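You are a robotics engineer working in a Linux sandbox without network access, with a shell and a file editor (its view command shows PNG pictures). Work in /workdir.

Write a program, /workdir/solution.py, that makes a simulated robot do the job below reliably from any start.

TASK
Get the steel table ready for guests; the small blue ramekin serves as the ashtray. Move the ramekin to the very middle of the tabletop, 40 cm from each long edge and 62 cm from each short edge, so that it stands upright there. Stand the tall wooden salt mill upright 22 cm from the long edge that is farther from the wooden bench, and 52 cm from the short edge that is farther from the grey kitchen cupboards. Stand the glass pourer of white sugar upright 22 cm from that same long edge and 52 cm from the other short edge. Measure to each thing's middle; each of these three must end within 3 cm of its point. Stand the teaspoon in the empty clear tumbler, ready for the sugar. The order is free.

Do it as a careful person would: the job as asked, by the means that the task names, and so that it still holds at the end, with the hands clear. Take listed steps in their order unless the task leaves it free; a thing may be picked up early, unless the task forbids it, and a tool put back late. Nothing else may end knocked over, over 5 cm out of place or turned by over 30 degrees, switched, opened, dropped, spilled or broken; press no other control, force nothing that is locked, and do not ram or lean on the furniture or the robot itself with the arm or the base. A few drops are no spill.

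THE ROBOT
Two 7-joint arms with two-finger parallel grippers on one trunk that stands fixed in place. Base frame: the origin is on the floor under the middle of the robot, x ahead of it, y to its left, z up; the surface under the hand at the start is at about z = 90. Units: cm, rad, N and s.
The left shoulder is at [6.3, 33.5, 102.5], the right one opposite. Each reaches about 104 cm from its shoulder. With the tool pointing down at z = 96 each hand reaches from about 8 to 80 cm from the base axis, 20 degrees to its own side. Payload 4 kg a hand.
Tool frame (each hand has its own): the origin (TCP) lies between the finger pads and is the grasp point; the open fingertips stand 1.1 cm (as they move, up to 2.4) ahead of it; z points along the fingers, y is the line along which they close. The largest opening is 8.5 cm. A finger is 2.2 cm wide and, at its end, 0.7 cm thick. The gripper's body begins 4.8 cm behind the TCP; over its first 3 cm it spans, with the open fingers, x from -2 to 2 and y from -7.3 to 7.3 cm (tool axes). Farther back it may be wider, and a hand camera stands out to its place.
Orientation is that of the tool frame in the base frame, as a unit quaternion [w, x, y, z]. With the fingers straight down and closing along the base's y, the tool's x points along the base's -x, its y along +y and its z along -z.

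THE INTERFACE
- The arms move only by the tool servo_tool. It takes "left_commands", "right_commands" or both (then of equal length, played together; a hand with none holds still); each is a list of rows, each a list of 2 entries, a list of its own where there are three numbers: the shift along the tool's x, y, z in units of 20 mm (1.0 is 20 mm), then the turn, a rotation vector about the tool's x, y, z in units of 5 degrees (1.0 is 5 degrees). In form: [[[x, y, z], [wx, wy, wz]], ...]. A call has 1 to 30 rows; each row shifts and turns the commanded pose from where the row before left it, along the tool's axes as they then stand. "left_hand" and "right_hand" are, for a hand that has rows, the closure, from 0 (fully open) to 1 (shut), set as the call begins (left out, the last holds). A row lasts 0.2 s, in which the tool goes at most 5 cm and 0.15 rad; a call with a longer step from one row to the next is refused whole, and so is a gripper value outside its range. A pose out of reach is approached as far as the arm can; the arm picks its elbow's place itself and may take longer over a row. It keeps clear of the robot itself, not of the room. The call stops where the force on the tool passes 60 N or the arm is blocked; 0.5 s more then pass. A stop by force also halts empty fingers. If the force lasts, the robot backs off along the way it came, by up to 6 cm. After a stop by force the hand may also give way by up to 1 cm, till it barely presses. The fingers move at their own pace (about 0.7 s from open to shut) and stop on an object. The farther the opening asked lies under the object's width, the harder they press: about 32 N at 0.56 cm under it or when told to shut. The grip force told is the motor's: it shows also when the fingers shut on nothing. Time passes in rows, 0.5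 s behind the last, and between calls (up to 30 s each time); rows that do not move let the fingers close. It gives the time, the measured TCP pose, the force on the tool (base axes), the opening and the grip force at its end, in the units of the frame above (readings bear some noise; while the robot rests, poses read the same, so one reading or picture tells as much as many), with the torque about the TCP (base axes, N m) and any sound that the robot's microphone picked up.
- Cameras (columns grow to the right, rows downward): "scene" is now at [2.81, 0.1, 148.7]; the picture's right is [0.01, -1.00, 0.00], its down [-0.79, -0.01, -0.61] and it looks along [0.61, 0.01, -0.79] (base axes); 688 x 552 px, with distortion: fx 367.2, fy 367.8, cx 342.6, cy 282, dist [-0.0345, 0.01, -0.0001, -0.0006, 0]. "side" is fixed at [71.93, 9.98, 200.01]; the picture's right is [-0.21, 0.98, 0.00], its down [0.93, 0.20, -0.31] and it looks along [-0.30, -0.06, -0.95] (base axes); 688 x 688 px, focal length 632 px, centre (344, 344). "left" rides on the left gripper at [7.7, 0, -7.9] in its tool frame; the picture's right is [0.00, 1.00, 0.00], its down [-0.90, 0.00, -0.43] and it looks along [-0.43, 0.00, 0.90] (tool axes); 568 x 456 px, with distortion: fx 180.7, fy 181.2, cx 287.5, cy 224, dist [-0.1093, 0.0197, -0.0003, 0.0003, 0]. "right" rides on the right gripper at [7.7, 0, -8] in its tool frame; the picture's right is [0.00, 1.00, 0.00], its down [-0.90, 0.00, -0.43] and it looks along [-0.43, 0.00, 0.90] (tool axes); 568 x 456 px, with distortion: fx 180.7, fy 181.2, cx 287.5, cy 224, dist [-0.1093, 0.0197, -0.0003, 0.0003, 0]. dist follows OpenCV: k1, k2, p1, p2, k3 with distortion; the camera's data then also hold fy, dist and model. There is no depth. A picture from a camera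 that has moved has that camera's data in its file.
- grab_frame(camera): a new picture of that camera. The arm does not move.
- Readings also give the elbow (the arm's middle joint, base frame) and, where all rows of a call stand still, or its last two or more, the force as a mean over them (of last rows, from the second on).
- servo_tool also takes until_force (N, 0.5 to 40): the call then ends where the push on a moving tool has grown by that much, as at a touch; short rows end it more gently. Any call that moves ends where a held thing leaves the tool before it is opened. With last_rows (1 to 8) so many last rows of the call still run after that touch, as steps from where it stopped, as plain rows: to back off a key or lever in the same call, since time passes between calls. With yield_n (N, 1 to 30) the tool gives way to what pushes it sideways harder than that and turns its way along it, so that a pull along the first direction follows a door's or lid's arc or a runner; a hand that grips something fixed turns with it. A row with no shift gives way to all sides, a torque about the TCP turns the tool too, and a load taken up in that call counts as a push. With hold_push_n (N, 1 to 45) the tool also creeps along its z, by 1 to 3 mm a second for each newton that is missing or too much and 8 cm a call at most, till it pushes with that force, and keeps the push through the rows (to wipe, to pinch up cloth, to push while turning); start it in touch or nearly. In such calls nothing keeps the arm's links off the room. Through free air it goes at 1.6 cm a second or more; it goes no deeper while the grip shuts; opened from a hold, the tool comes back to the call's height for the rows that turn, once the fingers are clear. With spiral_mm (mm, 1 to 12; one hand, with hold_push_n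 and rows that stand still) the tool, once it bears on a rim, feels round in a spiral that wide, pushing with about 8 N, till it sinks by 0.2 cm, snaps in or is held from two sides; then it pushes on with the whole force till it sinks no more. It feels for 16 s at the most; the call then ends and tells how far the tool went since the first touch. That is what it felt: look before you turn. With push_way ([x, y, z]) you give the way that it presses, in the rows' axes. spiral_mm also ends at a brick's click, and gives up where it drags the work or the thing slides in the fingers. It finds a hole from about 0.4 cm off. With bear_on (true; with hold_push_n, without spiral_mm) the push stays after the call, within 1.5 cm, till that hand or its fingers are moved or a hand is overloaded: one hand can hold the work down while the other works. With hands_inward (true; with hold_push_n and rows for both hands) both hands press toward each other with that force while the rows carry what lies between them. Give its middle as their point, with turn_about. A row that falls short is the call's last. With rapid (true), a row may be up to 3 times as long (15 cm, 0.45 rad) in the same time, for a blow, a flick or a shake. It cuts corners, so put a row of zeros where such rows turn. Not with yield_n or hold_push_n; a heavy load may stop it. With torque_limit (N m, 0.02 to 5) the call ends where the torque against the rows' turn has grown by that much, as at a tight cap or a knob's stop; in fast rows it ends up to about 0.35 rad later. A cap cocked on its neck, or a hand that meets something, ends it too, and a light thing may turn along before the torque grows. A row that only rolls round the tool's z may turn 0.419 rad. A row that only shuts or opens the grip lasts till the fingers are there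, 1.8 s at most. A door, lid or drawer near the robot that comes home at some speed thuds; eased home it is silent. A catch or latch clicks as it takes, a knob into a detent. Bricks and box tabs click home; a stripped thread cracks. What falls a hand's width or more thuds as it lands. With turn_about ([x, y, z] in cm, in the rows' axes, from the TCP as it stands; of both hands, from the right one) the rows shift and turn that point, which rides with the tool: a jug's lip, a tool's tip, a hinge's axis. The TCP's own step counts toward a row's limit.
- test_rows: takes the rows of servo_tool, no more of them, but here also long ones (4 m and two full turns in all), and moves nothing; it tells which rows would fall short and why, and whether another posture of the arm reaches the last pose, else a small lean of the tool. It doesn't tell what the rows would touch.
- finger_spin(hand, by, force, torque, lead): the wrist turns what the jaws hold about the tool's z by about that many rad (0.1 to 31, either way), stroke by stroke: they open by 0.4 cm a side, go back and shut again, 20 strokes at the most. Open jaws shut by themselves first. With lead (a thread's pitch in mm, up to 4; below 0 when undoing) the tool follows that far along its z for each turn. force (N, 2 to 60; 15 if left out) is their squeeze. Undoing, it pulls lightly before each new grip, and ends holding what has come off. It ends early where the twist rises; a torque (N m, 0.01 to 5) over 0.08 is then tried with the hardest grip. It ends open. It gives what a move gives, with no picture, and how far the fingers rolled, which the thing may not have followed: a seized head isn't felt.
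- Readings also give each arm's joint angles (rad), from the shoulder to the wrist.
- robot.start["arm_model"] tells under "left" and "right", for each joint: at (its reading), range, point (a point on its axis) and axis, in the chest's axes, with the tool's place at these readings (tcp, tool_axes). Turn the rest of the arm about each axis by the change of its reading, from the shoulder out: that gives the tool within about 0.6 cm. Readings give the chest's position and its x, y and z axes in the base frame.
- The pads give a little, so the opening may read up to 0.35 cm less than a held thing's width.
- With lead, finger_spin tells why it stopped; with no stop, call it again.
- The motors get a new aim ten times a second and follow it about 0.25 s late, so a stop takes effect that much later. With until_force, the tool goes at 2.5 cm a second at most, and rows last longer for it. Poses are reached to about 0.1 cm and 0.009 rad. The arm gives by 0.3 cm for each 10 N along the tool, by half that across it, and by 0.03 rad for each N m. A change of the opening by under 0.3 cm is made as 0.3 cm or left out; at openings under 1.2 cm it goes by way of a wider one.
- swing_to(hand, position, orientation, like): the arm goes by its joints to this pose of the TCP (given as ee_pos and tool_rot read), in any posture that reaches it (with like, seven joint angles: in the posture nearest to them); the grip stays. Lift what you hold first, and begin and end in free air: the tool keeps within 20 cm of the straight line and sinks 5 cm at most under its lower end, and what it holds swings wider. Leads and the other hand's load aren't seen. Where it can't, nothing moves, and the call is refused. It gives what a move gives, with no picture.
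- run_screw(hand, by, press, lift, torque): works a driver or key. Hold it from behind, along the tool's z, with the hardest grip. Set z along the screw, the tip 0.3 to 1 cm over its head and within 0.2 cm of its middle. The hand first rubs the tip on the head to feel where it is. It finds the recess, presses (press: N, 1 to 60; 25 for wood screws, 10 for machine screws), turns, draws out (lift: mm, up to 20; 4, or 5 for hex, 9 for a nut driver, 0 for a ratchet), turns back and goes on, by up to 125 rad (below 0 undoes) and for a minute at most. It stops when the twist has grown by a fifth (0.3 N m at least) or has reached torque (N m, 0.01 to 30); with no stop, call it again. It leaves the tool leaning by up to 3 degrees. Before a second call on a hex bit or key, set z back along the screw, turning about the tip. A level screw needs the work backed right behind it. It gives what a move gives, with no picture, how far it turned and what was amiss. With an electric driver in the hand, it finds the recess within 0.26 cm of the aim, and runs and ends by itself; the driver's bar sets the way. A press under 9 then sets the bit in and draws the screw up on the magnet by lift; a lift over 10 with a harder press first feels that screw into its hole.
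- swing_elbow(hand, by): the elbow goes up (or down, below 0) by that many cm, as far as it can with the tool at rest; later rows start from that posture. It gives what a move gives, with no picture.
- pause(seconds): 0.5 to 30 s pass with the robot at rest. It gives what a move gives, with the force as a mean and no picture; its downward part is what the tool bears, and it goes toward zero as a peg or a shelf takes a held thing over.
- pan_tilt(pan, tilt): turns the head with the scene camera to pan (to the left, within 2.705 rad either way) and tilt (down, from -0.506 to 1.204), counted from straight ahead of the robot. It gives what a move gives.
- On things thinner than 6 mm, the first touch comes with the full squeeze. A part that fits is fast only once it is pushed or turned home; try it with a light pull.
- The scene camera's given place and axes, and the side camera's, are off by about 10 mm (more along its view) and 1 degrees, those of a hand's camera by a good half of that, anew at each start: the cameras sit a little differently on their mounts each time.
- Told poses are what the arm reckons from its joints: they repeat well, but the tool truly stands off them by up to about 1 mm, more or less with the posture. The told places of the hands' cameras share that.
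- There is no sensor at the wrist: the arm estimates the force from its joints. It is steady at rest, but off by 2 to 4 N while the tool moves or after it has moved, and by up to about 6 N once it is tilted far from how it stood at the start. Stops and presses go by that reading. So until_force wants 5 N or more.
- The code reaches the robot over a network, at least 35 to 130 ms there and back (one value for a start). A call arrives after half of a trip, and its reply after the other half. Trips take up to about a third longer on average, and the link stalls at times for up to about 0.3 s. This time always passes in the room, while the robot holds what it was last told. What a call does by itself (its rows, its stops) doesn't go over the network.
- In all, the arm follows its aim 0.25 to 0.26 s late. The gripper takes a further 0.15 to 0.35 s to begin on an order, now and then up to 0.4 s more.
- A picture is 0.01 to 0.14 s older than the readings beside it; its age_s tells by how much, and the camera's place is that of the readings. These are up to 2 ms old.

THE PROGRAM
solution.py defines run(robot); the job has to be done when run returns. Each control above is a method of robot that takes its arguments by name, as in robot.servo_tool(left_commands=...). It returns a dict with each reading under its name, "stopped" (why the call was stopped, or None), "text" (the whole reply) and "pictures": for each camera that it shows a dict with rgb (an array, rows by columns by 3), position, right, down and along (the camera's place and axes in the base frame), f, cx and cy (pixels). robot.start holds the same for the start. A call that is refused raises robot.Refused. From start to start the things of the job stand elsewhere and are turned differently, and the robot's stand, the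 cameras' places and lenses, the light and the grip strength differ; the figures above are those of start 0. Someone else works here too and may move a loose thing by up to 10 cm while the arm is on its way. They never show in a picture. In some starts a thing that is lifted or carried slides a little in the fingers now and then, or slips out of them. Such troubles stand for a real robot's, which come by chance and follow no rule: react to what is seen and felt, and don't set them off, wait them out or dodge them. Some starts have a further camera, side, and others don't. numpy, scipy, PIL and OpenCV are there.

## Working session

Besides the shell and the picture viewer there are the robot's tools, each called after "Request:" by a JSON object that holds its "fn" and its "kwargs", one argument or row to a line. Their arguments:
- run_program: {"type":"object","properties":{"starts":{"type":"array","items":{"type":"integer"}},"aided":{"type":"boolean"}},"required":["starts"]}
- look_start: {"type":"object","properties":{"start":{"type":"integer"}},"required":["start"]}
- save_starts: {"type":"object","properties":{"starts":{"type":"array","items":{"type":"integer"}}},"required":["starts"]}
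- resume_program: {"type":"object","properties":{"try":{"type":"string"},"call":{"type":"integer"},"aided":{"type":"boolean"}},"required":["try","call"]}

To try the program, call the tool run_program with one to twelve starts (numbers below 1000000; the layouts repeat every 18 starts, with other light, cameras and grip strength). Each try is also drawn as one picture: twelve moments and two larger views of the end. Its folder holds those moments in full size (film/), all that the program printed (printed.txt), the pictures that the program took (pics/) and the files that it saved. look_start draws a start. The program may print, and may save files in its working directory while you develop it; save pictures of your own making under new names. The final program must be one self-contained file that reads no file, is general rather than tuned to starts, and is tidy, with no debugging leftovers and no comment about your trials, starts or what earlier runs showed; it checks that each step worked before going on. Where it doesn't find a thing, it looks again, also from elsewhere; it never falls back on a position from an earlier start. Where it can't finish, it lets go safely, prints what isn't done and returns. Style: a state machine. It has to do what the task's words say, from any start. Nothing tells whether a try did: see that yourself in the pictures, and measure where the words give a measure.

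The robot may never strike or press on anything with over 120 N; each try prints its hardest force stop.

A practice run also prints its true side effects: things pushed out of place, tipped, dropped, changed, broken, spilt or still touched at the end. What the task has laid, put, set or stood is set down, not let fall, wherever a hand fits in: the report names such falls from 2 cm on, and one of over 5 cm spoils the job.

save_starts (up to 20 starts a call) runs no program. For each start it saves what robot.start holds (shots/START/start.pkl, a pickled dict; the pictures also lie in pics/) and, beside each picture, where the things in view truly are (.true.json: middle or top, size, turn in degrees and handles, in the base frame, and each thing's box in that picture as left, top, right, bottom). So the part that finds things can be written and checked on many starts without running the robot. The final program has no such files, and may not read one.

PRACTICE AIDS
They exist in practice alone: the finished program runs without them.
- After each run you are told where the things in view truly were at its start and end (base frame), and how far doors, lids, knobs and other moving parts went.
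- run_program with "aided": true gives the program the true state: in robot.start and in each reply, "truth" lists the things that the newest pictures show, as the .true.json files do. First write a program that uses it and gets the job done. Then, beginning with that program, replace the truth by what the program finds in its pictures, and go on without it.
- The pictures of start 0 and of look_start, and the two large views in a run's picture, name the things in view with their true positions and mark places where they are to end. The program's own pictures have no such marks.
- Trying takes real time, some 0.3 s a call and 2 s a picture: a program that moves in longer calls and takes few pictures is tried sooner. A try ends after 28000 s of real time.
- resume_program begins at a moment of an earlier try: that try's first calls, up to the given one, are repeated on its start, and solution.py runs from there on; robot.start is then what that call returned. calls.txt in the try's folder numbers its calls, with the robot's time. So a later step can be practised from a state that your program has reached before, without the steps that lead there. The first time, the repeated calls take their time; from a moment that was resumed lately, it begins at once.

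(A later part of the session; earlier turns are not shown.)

```bash
cd /workdir && cat dev/p0_head.py dev/p1_camera.py
```

```text
"""Lays the steel table: ramekin, salt mill and sugar pourer to their points, the teaspoon into the tumbler.

The robot stands at the long edge that is farther from the bench, with the cupboards to its right.
Lengths are in cm and angles in rad. A pose is (x, y, z, yaw, pitch) of a frame whose x axis heads toward yaw and
rises by pitch. For a hand that axis points to its camera's side, so its pitch leans the fingers from straight down
toward that heading. For a thing it runs from the foot to the top, or from the spoon's handle to its bowl.
"""
import itertools
import math
from dataclasses import dataclass, replace
from enum import Enum, auto

import cv2
import numpy as np
from scipy import ndimage
from scipy.optimize import least_squares
from scipy.spatial.transform import Rotation

MILL, RAMEKIN, POURER, TUMBLER, SPOON = "salt mill", "ramekin", "sugar pourer", "tumbler", "teaspoon"
TABLE_HALF = np.array([40.0, 62.0])
GOALS = {RAMEKIN: (0.0, 0.0), MILL: (22 - 40.0, 62 - 52.0), POURER: (22 - 40.0, 52 - 62.0)}  # from the table's middle
SURFACE_Z = 90.0
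WIDE_OPEN = 8.5
UP = np.array([0.0, 0.0, 1.0])


# ---------------------------------------------------------------- geometry

def unit(vectors):
    return vectors / np.maximum(np.linalg.norm(vectors, axis=-1, keepdims=True), 1e-9)


def heading(angle):
    return np.stack([np.cos(angle), np.sin(angle), np.zeros_like(angle)], -1)


def wrap(angle):
    return (angle + math.pi) % (2 * math.pi) - math.pi


def full_circle(count):
    return np.linspace(0, 2 * math.pi, count, endpoint=False)


def grid_of(*axes):
    """Every combination of the given values, as rows."""
    return np.stack(np.meshgrid(*axes, indexing="ij"), -1).reshape(-1, len(axes))


def axes_of(poses):
    """Rotation matrices of poses."""
    ahead, pitch = heading(poses[..., 3]), poses[..., 4:5]
    x, z = np.cos(pitch) * ahead + np.sin(pitch) * UP, np.sin(pitch) * ahead - np.cos(pitch) * UP
    return np.stack([x, np.cross(z, x), z], -1)


def placed(points, poses):
    """Base-frame places of points that are given in the frames of poses."""
    return poses[..., None, :3] + points[:, :3] @ np.swapaxes(axes_of(poses), -1, -2)


def shifted(pose, offset):
    return np.concatenate([pose[:3] + offset, pose[3:]])


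def backed_off(pose, distance):
    return shifted(pose, -distance * axes_of(pose)[:, 2])


# ---------------------------------------------------------------- cameras

MOUNT_SPREAD = np.array([0.7, 0.7, 1.2, 0.014, 0.014, 0.014])


class View:
    """One picture with its camera; `mounts` holds the estimated mounting error of each camera."""

    def __init__(self, camera, picture, mounts, opening=WIDE_OPEN):
        self.camera, self.mounts = camera, mounts
        self.rgb = np.asarray(picture["rgb"])[..., :3].astype(np.float32)
        self.told_place = np.array(picture["position"], float)
        axes = np.array([picture[k] for k in ("right", "down", "along")], float).T
        self.told_axes = Rotation.from_matrix(axes).as_matrix()
        self.focal = np.array([picture["f"], picture.get("fy", picture["f"])], float)
        self.centre = np.array([picture["cx"], picture["cy"]], float)
        self.dist = np.array(picture.get("dist", np.zeros(5)), float)
        self.usable = np.zeros(self.rgb.shape[:2], np.float32)
        self.usable[3:-3, 3:-3] = 1
        if camera != "scene":
            outline = gripper_outline(opening) * self.focal + self.centre
            cv2.fillPoly(self.usable, [np.round(outline).astype(np.int32)], 0)

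    def pose(self, mount=None):
        mount = self.mounts[self.camera] if mount is None else mount
        return (self.told_place + self.told_axes @ mount[:3],
                self.told_axes @ Rotation.from_rotvec(mount[3:]).as_matrix())

    def project(self, points, mount=None):
        """Pixels of base-frame points; those behind or far beside the lens land outside the picture."""
        place, axes = self.pose(mount)
        local = (points - place.astype(points.dtype)) @ axes.astype(points.dtype)
        depth = np.maximum(local[..., 2], 1e-3)
        x, y = np.clip(local[..., 0] / depth, -4, 4), np.clip(local[..., 1] / depth, -4, 4)
        k1, k2, p1, p2, k3 = (float(k) for k in self.dist)
        r2 = x * x + y * y
        radial = 1 + r2 * (k1 + r2 * (k2 + r2 * k3))
        u = x * radial + 2 * p1 * x * y + p2 * (r2 + 2 * x * x)
        v = y * radial + p1 * (r2 + 2 * y * y) + 2 * p2 * x * y
        u = np.where(local[..., 2] > 1, u, 99)
        return np.stack([u * float(self.focal[0]) + float(self.centre[0]),
                         v * float(self.focal[1]) + float(self.centre[1])], -1)

    def bearings(self, pixels):
        """Unit rays through pixels, in the camera's own axes."""
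        matrix = np.array([[self.focal[0], 0, self.centre[0]], [0, self.focal[1], self.centre[1]], [0, 0, 1]])
        flat = cv2.undistortPointsIter(np.reshape(pixels, (-1, 1, 2)).astype(float), matrix, self.dist, None, None,
                                       (cv2.TERM_CRITERIA_COUNT, 30, 0)).reshape(-1, 2)
        return unit(np.column_stack([flat, np.ones(len(flat))]))

    def rays(self, step=1):
        """Unit rays in the base frame through every step-th pixel."""
        rows, columns = np.mgrid[step // 2:self.rgb.shape[0]:step, step // 2:self.rgb.shape[1]:step]
        return (self.bearings(np.dstack([columns, rows])) @ self.pose()[1].T).reshape(rows.shape + (3,))

    def sees(self, pixels):
        return sample(self.usable, pixels) > 0.99


def gripper_outline(opening):
    """What a hand's own gripper covers in its camera, in focal lengths from the picture's centre."""
    gap, tip = opening / 24.4, 0.03 + 0.07 * (opening / WIDE_OPEN) ** 2
    half = np.array([(max(gap - 0.09, 0), 0.56), (max(gap - 0.09, 0), tip), (gap + 0.17, tip), (gap + 0.33, tip + 0.23),
                     (gap + 0.6, tip + 0.3), (1.7, 1.1), (1.7, 1.4)])
    return np.concatenate([half, half[::-1] * [-1, 1]])


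def sample(image, pixels):
    """Values of an image at fractional pixels of any array shape; zero outside."""
    flat = pixels.reshape(-1, 2).astype(np.float32)
    count = len(flat)
    grid = np.pad(flat, ((0, -count % 512), (0, 0))).reshape(-1, 512, 2)
    values = cv2.remap(image, grid, None, cv2.INTER_LINEAR, borderMode=cv2.BORDER_CONSTANT)
    return values.reshape((-1,) + image.shape[2:])[:count].reshape(pixels.shape[:-1] + image.shape[2:])


# ---------------------------------------------------------------- the table

class Table:
    """The tabletop's frame: x runs from the robot's long edge to the far one, y to the robot's left."""

    def __init__(self, x, y, yaw, z):
        self.middle, self.yaw, self.z = np.array([x, y, z]), yaw, z
        self.axes = Rotation.from_rotvec([0, 0, yaw]).as_matrix()

    def to_base(self, points):
        return np.asarray(points) @ self.axes.T + self.middle

    def to_table(self, points):
        return (np.asarray(points) - self.middle) @ self.axes

    def margin(self, points):
        """How far points lie inside the tabletop's edge."""
        return np.min(TABLE_HALF - np.abs(self.to_table(points)[..., :2]), -1)


def table_border(spacing):
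    """Points along the four edges in the table's frame, with their outward normals."""
    points, normals = [], []
    for across in (0, 1):
        along = np.arange(3 - TABLE_HALF[1 - across], TABLE_HALF[1 - across] - 2.9, spacing)
        for sign in (-1, 1):
            edge, normal = np.zeros((2, len(along), 3))
            edge[:, across], edge[:, 1 - across], normal[:, across] = sign * TABLE_HALF[across], along, sign
            points.append(edge)
            normals.append(normal)
    return np.concatenate(points), np.concatenate(normals)


def steel_map(view):
    """High on bright bare steel, low on wood, plants and shade."""
    red, blue = view.rgb[..., 0], view.rgb[..., 2]
    return cv2.GaussianBlur(blue - np.maximum(red - blue, 0), (0, 0), 0.7)


def guess_table(view):
    """The rectangle of the tabletop's size that is brightest inside against outside."""
    xs, ys = np.arange(-30.0, 190), np.arange(-130.0, 131)
    grid = np.stack(np.meshgrid(xs, ys, [SURFACE_Z], indexing="ij"), -1)[:, :, 0]
    pixels = view.project(grid)
    plan, seen = sample(steel_map(view), pixels), view.sees(pixels)
    plan = np.where(seen, plan - np.percentile(plan[seen], 65), 0).astype(np.float32)
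    offsets = np.stack(np.meshgrid(np.arange(-80.0, 81), np.arange(-80.0, 81), [0.0], indexing="ij"), -1)[:, :, 0]
    best = None
    for yaw in np.radians(np.arange(-30, 31, 1.5)):
        depth = Table(0, 0, yaw, 0).margin(offsets)
        kernel = np.where(np.abs(depth) < 6, np.clip(depth / 2, -1, 1), 0).astype(np.float32)
        score = cv2.filter2D(plan, -1, kernel, borderType=cv2.BORDER_CONSTANT)
        i, j = np.unravel_index(score.argmax(), score.shape)
        if best is None or score[i, j] > best[0]:
            best = score[i, j], Table(xs[i], ys[j], yaw, SURFACE_Z)
    return best[1]


def find_border(view, steel, table, reach):
    """Where the table's edges run in a picture, searched `reach` pixels round where they are expected."""
    points, outward = table_border(1.5)
    pixels = view.project(table.to_base(points))
    tangent = unit(view.project(table.to_base(points + 0.3 * np.cross(UP, outward))) - pixels)
    normal = tangent[:, ::-1] * [1, -1]
    normal *= np.sign(np.sum(normal * (view.project(table.to_base(points + 0.3 * outward)) - pixels), -1))[:, None]
    steps = np.arange(-reach - 2, reach + 2.1, 0.5)
    lines = pixels[:, None] + steps[:, None] * normal[:, None]
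    profile = np.mean([sample(steel, lines + side * tangent[:, None]) for side in (-1.5, 0, 1.5)], 0)
    drop = profile[:, :-4] - profile[:, 4:]
    inner, outer = (sample(view.rgb, lines + side * normal[:, None])[:, 2:-2] for side in (-2.5, 2.5))
    warmer = (outer - inner) @ np.array([1.0, 0.0, -1.0])
    darker = outer.sum(-1) < 0.5 * inner.sum(-1)
    rows, peak = np.arange(len(drop)), np.where((warmer > 15) | darker, drop, 0)[:, 1:-1].argmax(1) + 1
    before, top, after = (drop[rows, peak + k] for k in (-1, 0, 1))
    shift = steps[peak + 2] + 0.25 * np.clip((after - before) / np.maximum(2 * top - before - after, 1e-3), -1, 1)
    good = view.sees(lines).all(1) & (top > 20) & (top >= np.maximum(before, after)) & (np.abs(shift) < reach)
    return points[good], (pixels + shift[:, None] * normal)[good], normal[good]


def plan_picture(view, grid):
    """A view laid flat on a plane, with even contrast, and the mask of what it covers well."""
    pixels = view.project(grid)
    grey = cv2.GaussianBlur(sample(view.rgb.mean(-1), pixels), (0, 0), 1.0)
    detail = grey - cv2.GaussianBlur(grey, (0, 0), 5)
    flat = 128 + 50 * detail / np.sqrt(cv2.GaussianBlur(detail ** 2, (0, 0), 6) + 9)
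    steep = unit(view.pose()[0] - grid)[..., 2] > 0.45
    covered = cv2.erode((view.sees(pixels) & steep).astype(np.uint8), np.ones((21, 21), np.uint8))
    return np.clip(flat, 0, 255).astype(np.uint8), covered


def match_views(views, table):
    """Pairs of rays to the same marks on the floor and on the table, for every two views."""
    pairs = []
    for height, cell, half in ((0.0, 0.8, (170, 200)), (table.z + 2, 0.3, TABLE_HALF - 2)):
        xs, ys = (np.arange(-h, h, cell) + c for h, c in zip(half, table.middle))
        grid = np.stack(np.meshgrid(xs, ys, [height], indexing="ij"), -1)[:, :, 0].astype(np.float32)
        plans = [plan_picture(view, grid) for view in views]
        for i, j in itertools.combinations(range(len(views)), 2):
            (first, first_mask), (second, second_mask) = plans[i], plans[j]
            corners = cv2.goodFeaturesToTrack(first, 400, 0.05, 9, mask=first_mask & second_mask, blockSize=9)
            if corners is None:
                continue
            tracked, status, _ = cv2.calcOpticalFlowPyrLK(first, second, corners, None, winSize=(19, 19), maxLevel=1)
            patch = np.stack(np.meshgrid(np.arange(-9, 10), np.arange(-9, 10)), -1).reshape(-1, 2)
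            looks = [sample(image, spots + patch) - 128.0 for image, spots in ((first, corners), (second, tracked))]
            alike = (np.sum(unit(looks[0]) * unit(looks[1]), -1) > 0.75) & (status[:, 0] > 0)
            if alike.sum() >= 5:
                rays = [view.bearings(view.project(sample(grid, spots[alike, 0])))
                        for view, spots in ((views[i], corners), (views[j], tracked))]
                pairs.append((views[i], views[j], *rays))
    return pairs


def soften(misses, scale):
    """Residuals whose squares form the Cauchy loss."""
    return np.sign(misses) * scale * np.sqrt(np.log1p((misses / scale) ** 2))


def ray_misses(first, second, first_rays, second_rays, mounts):
    """By how many pixels, about, the paired rays of two views pass each other."""
    (a_place, a_axes), (b_place, b_axes) = (view.pose(mounts[view.camera]) for view in (first, second))
    a, b, baseline = first_rays @ a_axes.T, second_rays @ b_axes.T, unit(b_place - a_place)
    a_side, b_side = np.cross(baseline, a), np.cross(baseline, b)
    slack = np.sum(b_side ** 2, -1) / first.focal[0] ** 2 + np.sum(a_side ** 2, -1) / second.focal[0] ** 2
    return np.sum(a_side * b, -1) / np.sqrt(slack + 1e-12)


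def fit_table(views, table, mounts):
    """Fits the table's place and the cameras' mounting errors together to the edges in all views.

    Updates `mounts`; returns the table and whether the edges confirm it."""
    cameras = sorted(mounts)
    steel, pairs = [steel_map(view) for view in views], []
    state = np.concatenate([[*table.middle[:2], table.yaw, table.z]] + [mounts[c] for c in cameras])
    spread = np.concatenate([MOUNT_SPREAD * (1.0 if c == "scene" else 0.6) for c in cameras])

    def unpack(values):
        return Table(*values[:4]), dict(zip(cameras, values[4:].reshape(-1, 6)))

    def misses(values, found):
        trial, trial_mounts = unpack(values)
        return np.concatenate([
            np.sum((view.project(trial.to_base(points), trial_mounts[view.camera]) - pixels) * normal, -1)
            for view, (points, pixels, normal) in zip(views, found)])

    def cost(values, found, scale):
        marks = np.concatenate([[0.0]] + [ray_misses(*pair, unpack(values)[1]) for pair in pairs])
        return np.concatenate([soften(misses(values, found), scale) / 5.0, soften(marks, scale) / 0.7,
                               values[4:] / spread, [(values[3] - SURFACE_Z) / 0.15]])

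    for reach, scale in ((20, 4.0), (10, 2.0), (4, 0.8), (3, 0.5)):
        found = [find_border(view, image, table, reach) for view, image in zip(views, steel)]
        if reach == 4:
            pairs = match_views(views, table)
        state = least_squares(cost, state, args=(found, scale), x_scale="jac", max_nfev=25).x
        table, fitted = unpack(state)
        mounts.update(fitted)
    on_edge = np.concatenate([points for points, _, _ in found])[np.abs(misses(state, found)) < 1]
    support = [np.sum(on_edge[:, k] * sign > TABLE_HALF[k] - 0.1) for k in (0, 1) for sign in (-1, 1)]
    return table, sorted(support)[1] >= 20 and min(support) >= 5
```

```bash
cd /workdir && cat dev/p2_things.py
```

```text
# ---------------------------------------------------------------- the things

@dataclass(frozen=True)
class Shape:
    """A thing's size, and its outline as (height, radius) pairs from its foot up."""
    height: float
    radius: float
    wall: tuple
    rims: tuple = ()
    seams: tuple = ()
    head: tuple = ()
    wall_weight: float = 1.0
    least_score: float = 0.5


SHAPES = {
    MILL: Shape(18.0, 2.8, wall=((0.3, 2.6), (12.5, 2.3)), seams=((0.3, 2.6),), head=(15.3, 2.35), least_score=0.45),
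    RAMEKIN: Shape(4.6, 4.5, wall=((0.2, 4.2), (4.4, 4.5)), rims=((4.6, 4.4), (4.6, 4.15)), seams=((0.0, 4.1),)),
    POURER: Shape(13.5, 3.4, wall=((0.3, 3.25), (10.5, 2.9)), rims=((12.85, 2.7),), seams=((11.7, 2.75), (0.7, 3.2)),
                  least_score=0.52),
    TUMBLER: Shape(9.2, 4.0, wall=((0.3, 3.35), (9.2, 4.05)), rims=((9.25, 3.8),), seams=((0.2, 3.3),),
                   wall_weight=0.3),
    SPOON: Shape(14.0, 0.9, wall=((0.0, 0.5), (11.5, 1.4)), rims=((14.0, 0.6),), least_score=0.44),
}
SPOON_BOWL = (4.8, 2.25, 1.4)  # its middle along the spoon, half its length, half its width
SPOON_ARCH = ((-7, -4, 1.5, 2.6, 7), (0.5, 0.4, -0.55, -0.35, -0.3))  # along it, and how far under its middle
TUMBLER_BOTTOM = 1.0


@dataclass(frozen=True)
class Sighting:
    """The pose of a thing's middle, and how well a picture showed it there."""
    pose: np.ndarray
    score: float = 0.0

    @property
    def xy(self):
        return self.pose[:2]

    @property
    def lying(self):
        return abs(self.pose[4]) < 0.7

    def differs(self, other, tolerance=1.6):
        turned = abs(wrap(self.pose[3] - other.pose[3])) if self.lying else 0
        return np.linalg.norm(self.xy - other.xy) > tolerance or turned > 0.3


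def best_of(sightings):
    return max(sightings, key=lambda sighting: sighting.score, default=Sighting(np.zeros(5)))


def resting_poses(name, spots, yaws, table, lying=False):
    """The poses of a thing that stands or lies on the table, at each spot with each heading."""
    shape = SHAPES[name]
    height, pitch = (shape.radius - 0.2, 0.0) if lying or name == SPOON else (shape.height / 2, math.pi / 2)
    rest = grid_of([table.z + height], yaws, [pitch])
    return np.hstack([np.repeat(np.reshape(spots, (-1, 2)), len(rest), 0), np.tile(rest, (np.size(spots) // 2, 1))])


def spoon_in_tumbler(tumbler, table, yaws, slants, tip_outs, tip_asides):
    """Poses of the spoon with its tip on the tumbler's bottom, that far off the middle, slanting from upright."""
    yaw, slant, out, aside = grid_of(yaws, slants, tip_outs, tip_asides).T
    tips = (np.append(tumbler.xy, table.z + TUMBLER_BOTTOM)
            + out[:, None] * heading(yaw) + aside[:, None] * heading(yaw + math.pi / 2))
    poses = np.column_stack([tips, yaw, slant - math.pi / 2])
    poses[:, :3] -= SHAPES[SPOON].height / 2 * axes_of(poses)[..., 0]
    return poses


def hull_points(name, pose):
    shape = SHAPES[name]
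    circles = shape.wall + shape.rims + (((shape.head[0] + 1, shape.head[1]),) if shape.head else ())
    return placed(np.array([(z - shape.height / 2, r * math.cos(turn), r * math.sin(turn))
                            for z, r in circles for turn in full_circle(16)]), pose)


def body_distance(name, pose, points):
    """The distance of points from a thing, taken as a cylinder."""
    shape, local = SHAPES[name], (points - pose[:3]) @ axes_of(pose)
    out, over = np.hypot(local[..., 1], local[..., 2]) - shape.radius, np.abs(local[..., 0]) - shape.height / 2
    return np.hypot(np.maximum(out, 0), np.maximum(over, 0)) + np.minimum(np.maximum(out, over), 0)


class Evidence:
    """Edge and colour maps of one view, which outlines are matched against."""

    def __init__(self, view, table):
        self.view = view
        self.eye = view.pose()[0].astype(np.float32)
        pixels = view.project(table.to_base(grid_of(np.arange(-38.0, 0), np.arange(-55.0, 56), [0.0])))
        pixels = pixels[view.sees(pixels)]
        pixels = pixels if len(pixels) > 50 else np.argwhere(view.usable > 0)[::97, ::-1]

        smooth = cv2.GaussianBlur(view.rgb, (0, 0), 0.7)
        detail = smooth - cv2.GaussianBlur(view.rgb, (0, 0), 4)
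        dx, dy = (cv2.Scharr(detail, -1, *order) / 32 for order in ((1, 0), (0, 1)))
        xx, yy, xy = (cv2.GaussianBlur((a * b).mean(-1), (0, 0), 0.7) for a, b in ((dx, dx), (dy, dy), (dx, dy)))
        energy = xx + yy
        floor = 6 * np.percentile(sample(energy, pixels), 40) + 4
        self.edges = np.dstack([yy - xx, -2 * xy]) / (energy + floor)[..., None].astype(np.float32)
        self.faint = np.dstack([yy - xx, -2 * xy]) / (energy + 0.2 * floor)[..., None].astype(np.float32)
        self.busy = cv2.GaussianBlur(energy / (energy + 60), (0, 0), 1.5)
        self.grey = smooth.mean(-1)
        self.grain = float(math.sqrt(floor))

        logs = np.log(smooth + 12)
        red, green, blue = np.moveaxis(logs - np.median(sample(logs, pixels), 0), -1, 0)
        self.blue = np.clip((blue - red - 0.12) / 0.2, 0, 1)
        self.wood = np.clip((red - blue - 0.17) / 0.13, 0, 1) * np.clip((red - green - 0.05) / 0.06, 0, 1)
        leaf = np.clip((green - np.maximum(red, blue) - 0.1) / 0.1, 0, 1)
        self.coloured = np.maximum.reduce([self.blue, self.wood, leaf])
        rays = view.rays(4)
        over_table = table.margin(self.eye + rays * (self.eye[2] - table.z) / np.maximum(-rays[..., 2:], 0.01)) > 0.5
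        self.wood *= cv2.resize(np.where(over_table, 1, 0.45).astype(np.float32), red.shape[::-1])  # the floor is wood
        self.open = view.usable.copy()

    def hide(self, points):
        """Leaves out what lies behind a body, given by points on its hull."""
        pixels = self.view.project(points)
        if np.abs(pixels).max() < 2000:
            hull = cv2.convexHull(np.round(pixels).astype(np.int32))
            cv2.fillConvexPoly(self.open, hull, 0)
            cv2.polylines(self.open, [hull], True, 0, 5)

    def hide_balls(self, balls):
        """Leaves out what lies behind balls, given as rows of (x, y, z, radius)."""
        corners = unit(grid_of(*[(-1.0, 0.0, 1.0)] * 3))
        for ball in balls:
            self.hide(ball[:3] + ball[3] * corners)

    def edge_sums(self, edges, points, tangents, weights):
        """Weighted edge agreement along outlines, and the weight that is in sight."""
        pixels = self.view.project(points)
        way = unit(self.view.project(points + 0.2 * tangents) - pixels)
        found = sample(edges, pixels)
        agree = found[..., 0] * (way[..., 0] ** 2 - way[..., 1] ** 2) + found[..., 1] * 2 * way[..., 0] * way[..., 1]
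        shown = weights * sample(self.open, pixels)
        return np.sum(agree * shown, -1), np.sum(shown, -1)

    def mean(self, image, points):
        pixels = self.view.project(points)
        shown = sample(self.open, pixels)
        return np.sum(sample(image, pixels) * shown, -1) / (np.sum(shown, -1) + 0.5)


def score_round(name, evidence, poses):
    """How well a round thing at each pose explains a view, and which share of it is in sight."""
    shape = SHAPES[name]
    axis = axes_of(poses)[:, None, :, 0].astype(np.float32)
    foot = poses[:, None, :3].astype(np.float32) - axis * np.float32(shape.height / 2)
    eye_height = np.sum((evidence.eye - foot) * axis, -1, keepdims=True)
    toward = evidence.eye - foot - eye_height * axis + np.float32(1e-3)
    eye_range, toward = np.linalg.norm(toward, axis=-1, keepdims=True), unit(toward)
    side = np.cross(axis, toward)
    (z0, r0), (z1, r1) = shape.wall
    slope = (r1 - r0) / (z1 - z0)
    grazing = (r0 + slope * (eye_height - z0)) / eye_range
    parts = []

    steps = np.linspace(0.06, 0.94, int(z1 - z0) + 2, dtype=np.float32)[:, None]
    heights, radii = z0 + steps * (z1 - z0), r0 + steps * (r1 - r0)
    cosine = np.clip(grazing, -1, 1)
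    slant = eye_range / np.hypot(eye_range, eye_height - z1 / 2)
    for sign in (-1, 1):
        radial = cosine * toward + sign * np.sqrt(1 - cosine ** 2) * side
        points = foot + heights * axis + radii * radial
        weight = shape.wall_weight * slant * (np.abs(grazing) < 0.9) * np.ones_like(steps)
        parts.append((points, np.broadcast_to(axis + slope * radial, points.shape), weight))

    turn = full_circle(24).astype(np.float32)[:, None]
    radial, tangent = np.cos(turn) * toward + np.sin(turn) * side, np.cos(turn) * side - np.sin(turn) * toward
    facing = np.cos(turn) > np.maximum(grazing, 0) + 0.1
    for z, r in shape.rims:
        parts.append((foot + z * axis + r * radial, tangent, (facing | (eye_height > z)) * np.float32(r / 3)))
    for z, r in shape.seams:
        parts.append((foot + z * axis + r * radial, tangent, facing * np.float32(shape.wall_weight * r / 4)))
    skin = [foot + heights * axis + radii * (math.cos(a) * toward + math.sin(a) * side) for a in (-0.6, 0, 0.6)]
    if shape.head:
        z, r = shape.head
        over = np.cross(unit(evidence.eye - foot - z * axis), side)
        radial, tangent = np.cos(turn) * over + np.sin(turn) * side, np.cos(turn) * side - np.sin(turn) * over
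        parts.append((foot + z * axis + r * radial, tangent,
                      (np.sum(radial * axis, -1, keepdims=True) > -0.25) * np.float32(r / 3)))
        skin.append(foot + z * axis + 0.7 * r * radial)

    points, tangents, weights = (np.concatenate(column, 1) for column in zip(*parts))
    agree, shown = evidence.edge_sums(evidence.edges, points, tangents, weights[..., 0])
    score, skin = agree / (shown + 1), np.concatenate(skin, 1)
    if name == MILL:
        score *= np.clip(2 * evidence.mean(evidence.wood, skin) - 0.2, 0, 1)
    elif name == RAMEKIN:
        score *= np.where(grazing[:, 0, 0] < 0.6, 0.4 + 0.6 * evidence.mean(evidence.blue, skin), 1.0)
    else:
        z, r = shape.rims[0]
        score *= 1 - evidence.mean(evidence.coloured, skin)
        score *= np.clip(0.3 + 1.5 * evidence.mean(evidence.busy, foot + z * axis + r * radial), 0, 1)
    if name == TUMBLER:  # seen edge on, its rim is like any straight line
        score *= np.clip(3 * (eye_height - shape.height) / eye_range, 0, 1)[:, 0, 0]
    return score, shown / np.maximum(weights.sum((1, 2)), 1e-3)


def score_spoon(evidence, poses):
    """The same for the spoon: a glittering oval bowl with a thin streak of a handle behind it."""
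    def points(along, across):
        return placed(np.column_stack([along, across, np.interp(along, *SPOON_ARCH)]), poses).astype(np.float32)

    turn, (middle, length, width) = full_circle(20), SPOON_BOWL
    rim, around = (points(middle + (length + out) * np.cos(turn), (width + out) * np.sin(turn)) for out in (0, 1.6))
    agree, shown = evidence.edge_sums(evidence.edges, rim, unit(np.roll(rim, -1, 1) - np.roll(rim, 1, 1)), 1.0)
    bowl = np.maximum(agree / (shown + 1), 0) * np.clip(0.2 + 2 * evidence.mean(evidence.busy, rim), 0, 1)

    along, width = np.linspace(-6.5, 1.5, 17), np.linspace(0.45, 0.25, 17)
    spine = points(along, 0 * width)
    way = unit(np.gradient(spine, axis=1))
    agree, handle_shown = sum(np.array(evidence.edge_sums(evidence.faint, points(along, k * width), way, 1.0))
                              for k in (-1, 1))
    flanks = np.maximum(*(evidence.mean(evidence.grey, points(along, k * (width + 0.3))) for k in (-1, 1)))
    ridge = np.maximum(evidence.mean(evidence.grey, spine) - flanks, 0)
    handle = 0.6 * np.maximum(agree / (handle_shown + 1), 0) + 0.4 * ridge / (ridge + 2 * evidence.grain)

    alone = 1 - evidence.mean(evidence.busy, around)
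    plain = 1 - evidence.mean(evidence.coloured, np.concatenate([rim, spine], 1)) ** 2
    share = np.minimum(shown / len(turn), 0.3 + handle_shown / (2 * len(along)))
    return np.sqrt(bowl * (handle + 0.02)) * alone * plain, share


def score_poses(name, evidence, poses):
    """The score of each pose; it fades where little of the thing would be in sight."""
    scores = [np.zeros(0)]
    for start in range(0, len(poses), 2000):
        some = poses[start:start + 2000]
        score, share = score_spoon(evidence, some) if name == SPOON else score_round(name, evidence, some)
        scores.append(score * np.clip((share - 0.25) / 0.4, 0, 1))
    return np.concatenate(scores)


def best_pose(name, evidence, poses):
    scores = score_poses(name, evidence, poses)
    return Sighting(poses[scores.argmax()], float(scores.max()))


def refine(name, evidence, pose, step=0.4):
    """Climbs from a pose on the table to the best one near it."""
    best = Sighting(pose)
    moves = grid_of((0, -1, 1), (0, -1, 1), [0], (0, -0.15, 0.15) if best.lying else [0], [0])
    for _ in range(30):
        last, best = best, best_pose(name, evidence, best.pose + step * moves)
        if best.score <= last.score + 1e-6:
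            step /= 2
        if step < 0.04:
            break
    return best


def search(name, evidence, spots, table, lying=False):
    """The best sighting of a thing whose middle, or the spoon's bowl, is near one of the spots."""
    lying = lying or name == SPOON
    if lying:
        probes = resting_poses(name, spots, [0.0], table, lying)[:, None, :3] + 1.2 * heading(full_circle(8))
        spots = spots[evidence.mean(evidence.wood if name == MILL else evidence.busy, probes) > 0.12]
    poses = resting_poses(name, spots, full_circle(36 if lying else 1), table, lying)
    if name == SPOON:
        poses[:, :3] -= SPOON_BOWL[0] * heading(poses[:, 3])
    scores, found = score_poses(name, evidence, poses), []
    while len(found) < 6 and scores.max(initial=0) > 0.1:
        pose = poses[scores.argmax()]
        found.append(refine(name, evidence, pose, 0.3))
        near = np.linalg.norm(poses[:, :2] - pose[:2], axis=1) < 1.5
        scores[near & (np.abs(wrap(poses[:, 3] - pose[3])) < 0.4)] = 0
    return best_of(found)


def stereo_points(first, others, table):
    """Points on whatever rises from the table, where one view's marks agree with those of two views near it."""
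    eye, rays = first.pose()[0], first.rays().astype(np.float32)
    run = rays / np.maximum(-rays[..., 2:], 0.2)

    def detail(view):
        return cv2.GaussianBlur(view.rgb, (0, 0), 0.8) - cv2.GaussianBlur(view.rgb, (0, 0), 2.5)

    def pooled(a, b):
        return cv2.blur((a * b).mean(-1), (7, 7))

    marks, other_marks = detail(first), [detail(view) for view in others]
    strength = pooled(marks, marks)
    heights = np.arange(-3.0, 27, 0.75)
    agreement = np.ones((len(heights),) + strength.shape, np.float32)
    for layer, height in zip(agreement, heights):
        points = eye.astype(np.float32) + run * np.float32(eye[2] - table.z - height)
        for view, image in zip(others, other_marks):
            pixels = view.project(points)
            seen = sample(image, pixels)
            alike = pooled(marks, seen) / np.sqrt((strength + 0.3) * (pooled(seen, seen) + 0.3))
            np.minimum(layer, alike * view.sees(pixels), out=layer)
    height = heights[agreement.argmax(0)]
    points = eye + run * (eye[2] - table.z - height)[..., None]
    steady = cv2.blur((np.abs(height - cv2.medianBlur(height.astype(np.float32), 5)) < 1).astype(np.float32), (5, 5))
    good = (agreement.max(0) > 0.75) & (steady > 0.7) & (height > 1.4) & (height < heights[-1]) & (first.usable > 0)
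    leafy = first.rgb[..., 1] > 1.1 * np.maximum(first.rgb[..., 0], first.rgb[..., 2])
    over_table = table.margin(eye + run * (eye[2] - table.z)) > 2
    return points[good & (rays[..., 2] < -0.45) & (over_table | (leafy & (table.margin(points) > -height / 3)))]


class Clutter:
    """The distance to everything on the table that is not one of the job's things."""

    def __init__(self, points, things, table):
        self.table = table
        for name, sighting in things.items():
            points = points[body_distance(name, sighting.pose, points) > 2.5]
        self.corner = np.append(-TABLE_HALF - 15, 0)
        counts = np.zeros(np.append(2 * TABLE_HALF + 31, 45).astype(int), np.float32)
        cells = self.cells(points)
        np.add.at(counts, cells, 1)
        solid = (counts > 0) & (ndimage.uniform_filter(counts, 3) * 27 > 25)
        labels, _ = ndimage.label(ndimage.binary_dilation(solid, iterations=1))
        solid &= np.bincount(labels[cells], minlength=labels.max() + 1)[labels] > 150
        solid = np.logical_or.accumulate(solid[..., ::-1], -1)[..., ::-1]
        self.heights = solid.sum(-1)
        self.field = ndimage.distance_transform_edt(~solid) if solid.any() else np.full(solid.shape, 99.0)

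    def cells(self, points):
        index = np.round(self.table.to_table(points) - self.corner).astype(int)
        return tuple(np.moveaxis(np.clip(index, 0, np.append(2 * TABLE_HALF + 30, 44).astype(int)), -1, 0))

    def distance(self, points):
        return self.field[self.cells(points)]


class Likeness:
    """How a held thing looks in the hand's own camera, to tell later whether it still sits that way."""

    def __init__(self, view, hull):
        region = np.zeros(view.usable.shape, np.uint8)
        cv2.fillConvexPoly(region, cv2.convexHull(np.round(view.project(hull)).astype(np.int32)), 1)
        self.region = (cv2.dilate(region, np.ones((7, 7))) > 0) & (view.usable > 0)
        self.edges = self.edges_in(view)

    def edges_in(self, view):
        smooth = cv2.GaussianBlur(np.log(view.rgb + 20), (0, 0), 1.2)
        dx, dy = (cv2.Scharr(smooth, -1, *order)[self.region] / 32 for order in ((1, 0), (0, 1)))
        xx, yy, xy = ((a * b).mean(-1) for a, b in ((dx, dx), (dy, dy), (dx, dy)))
        return unit((np.array([xx - yy, 2 * xy]) / (xx + yy + 0.03 ** 2)).ravel())

    def match(self, view):
        return float(self.edges @ self.edges_in(view))
```

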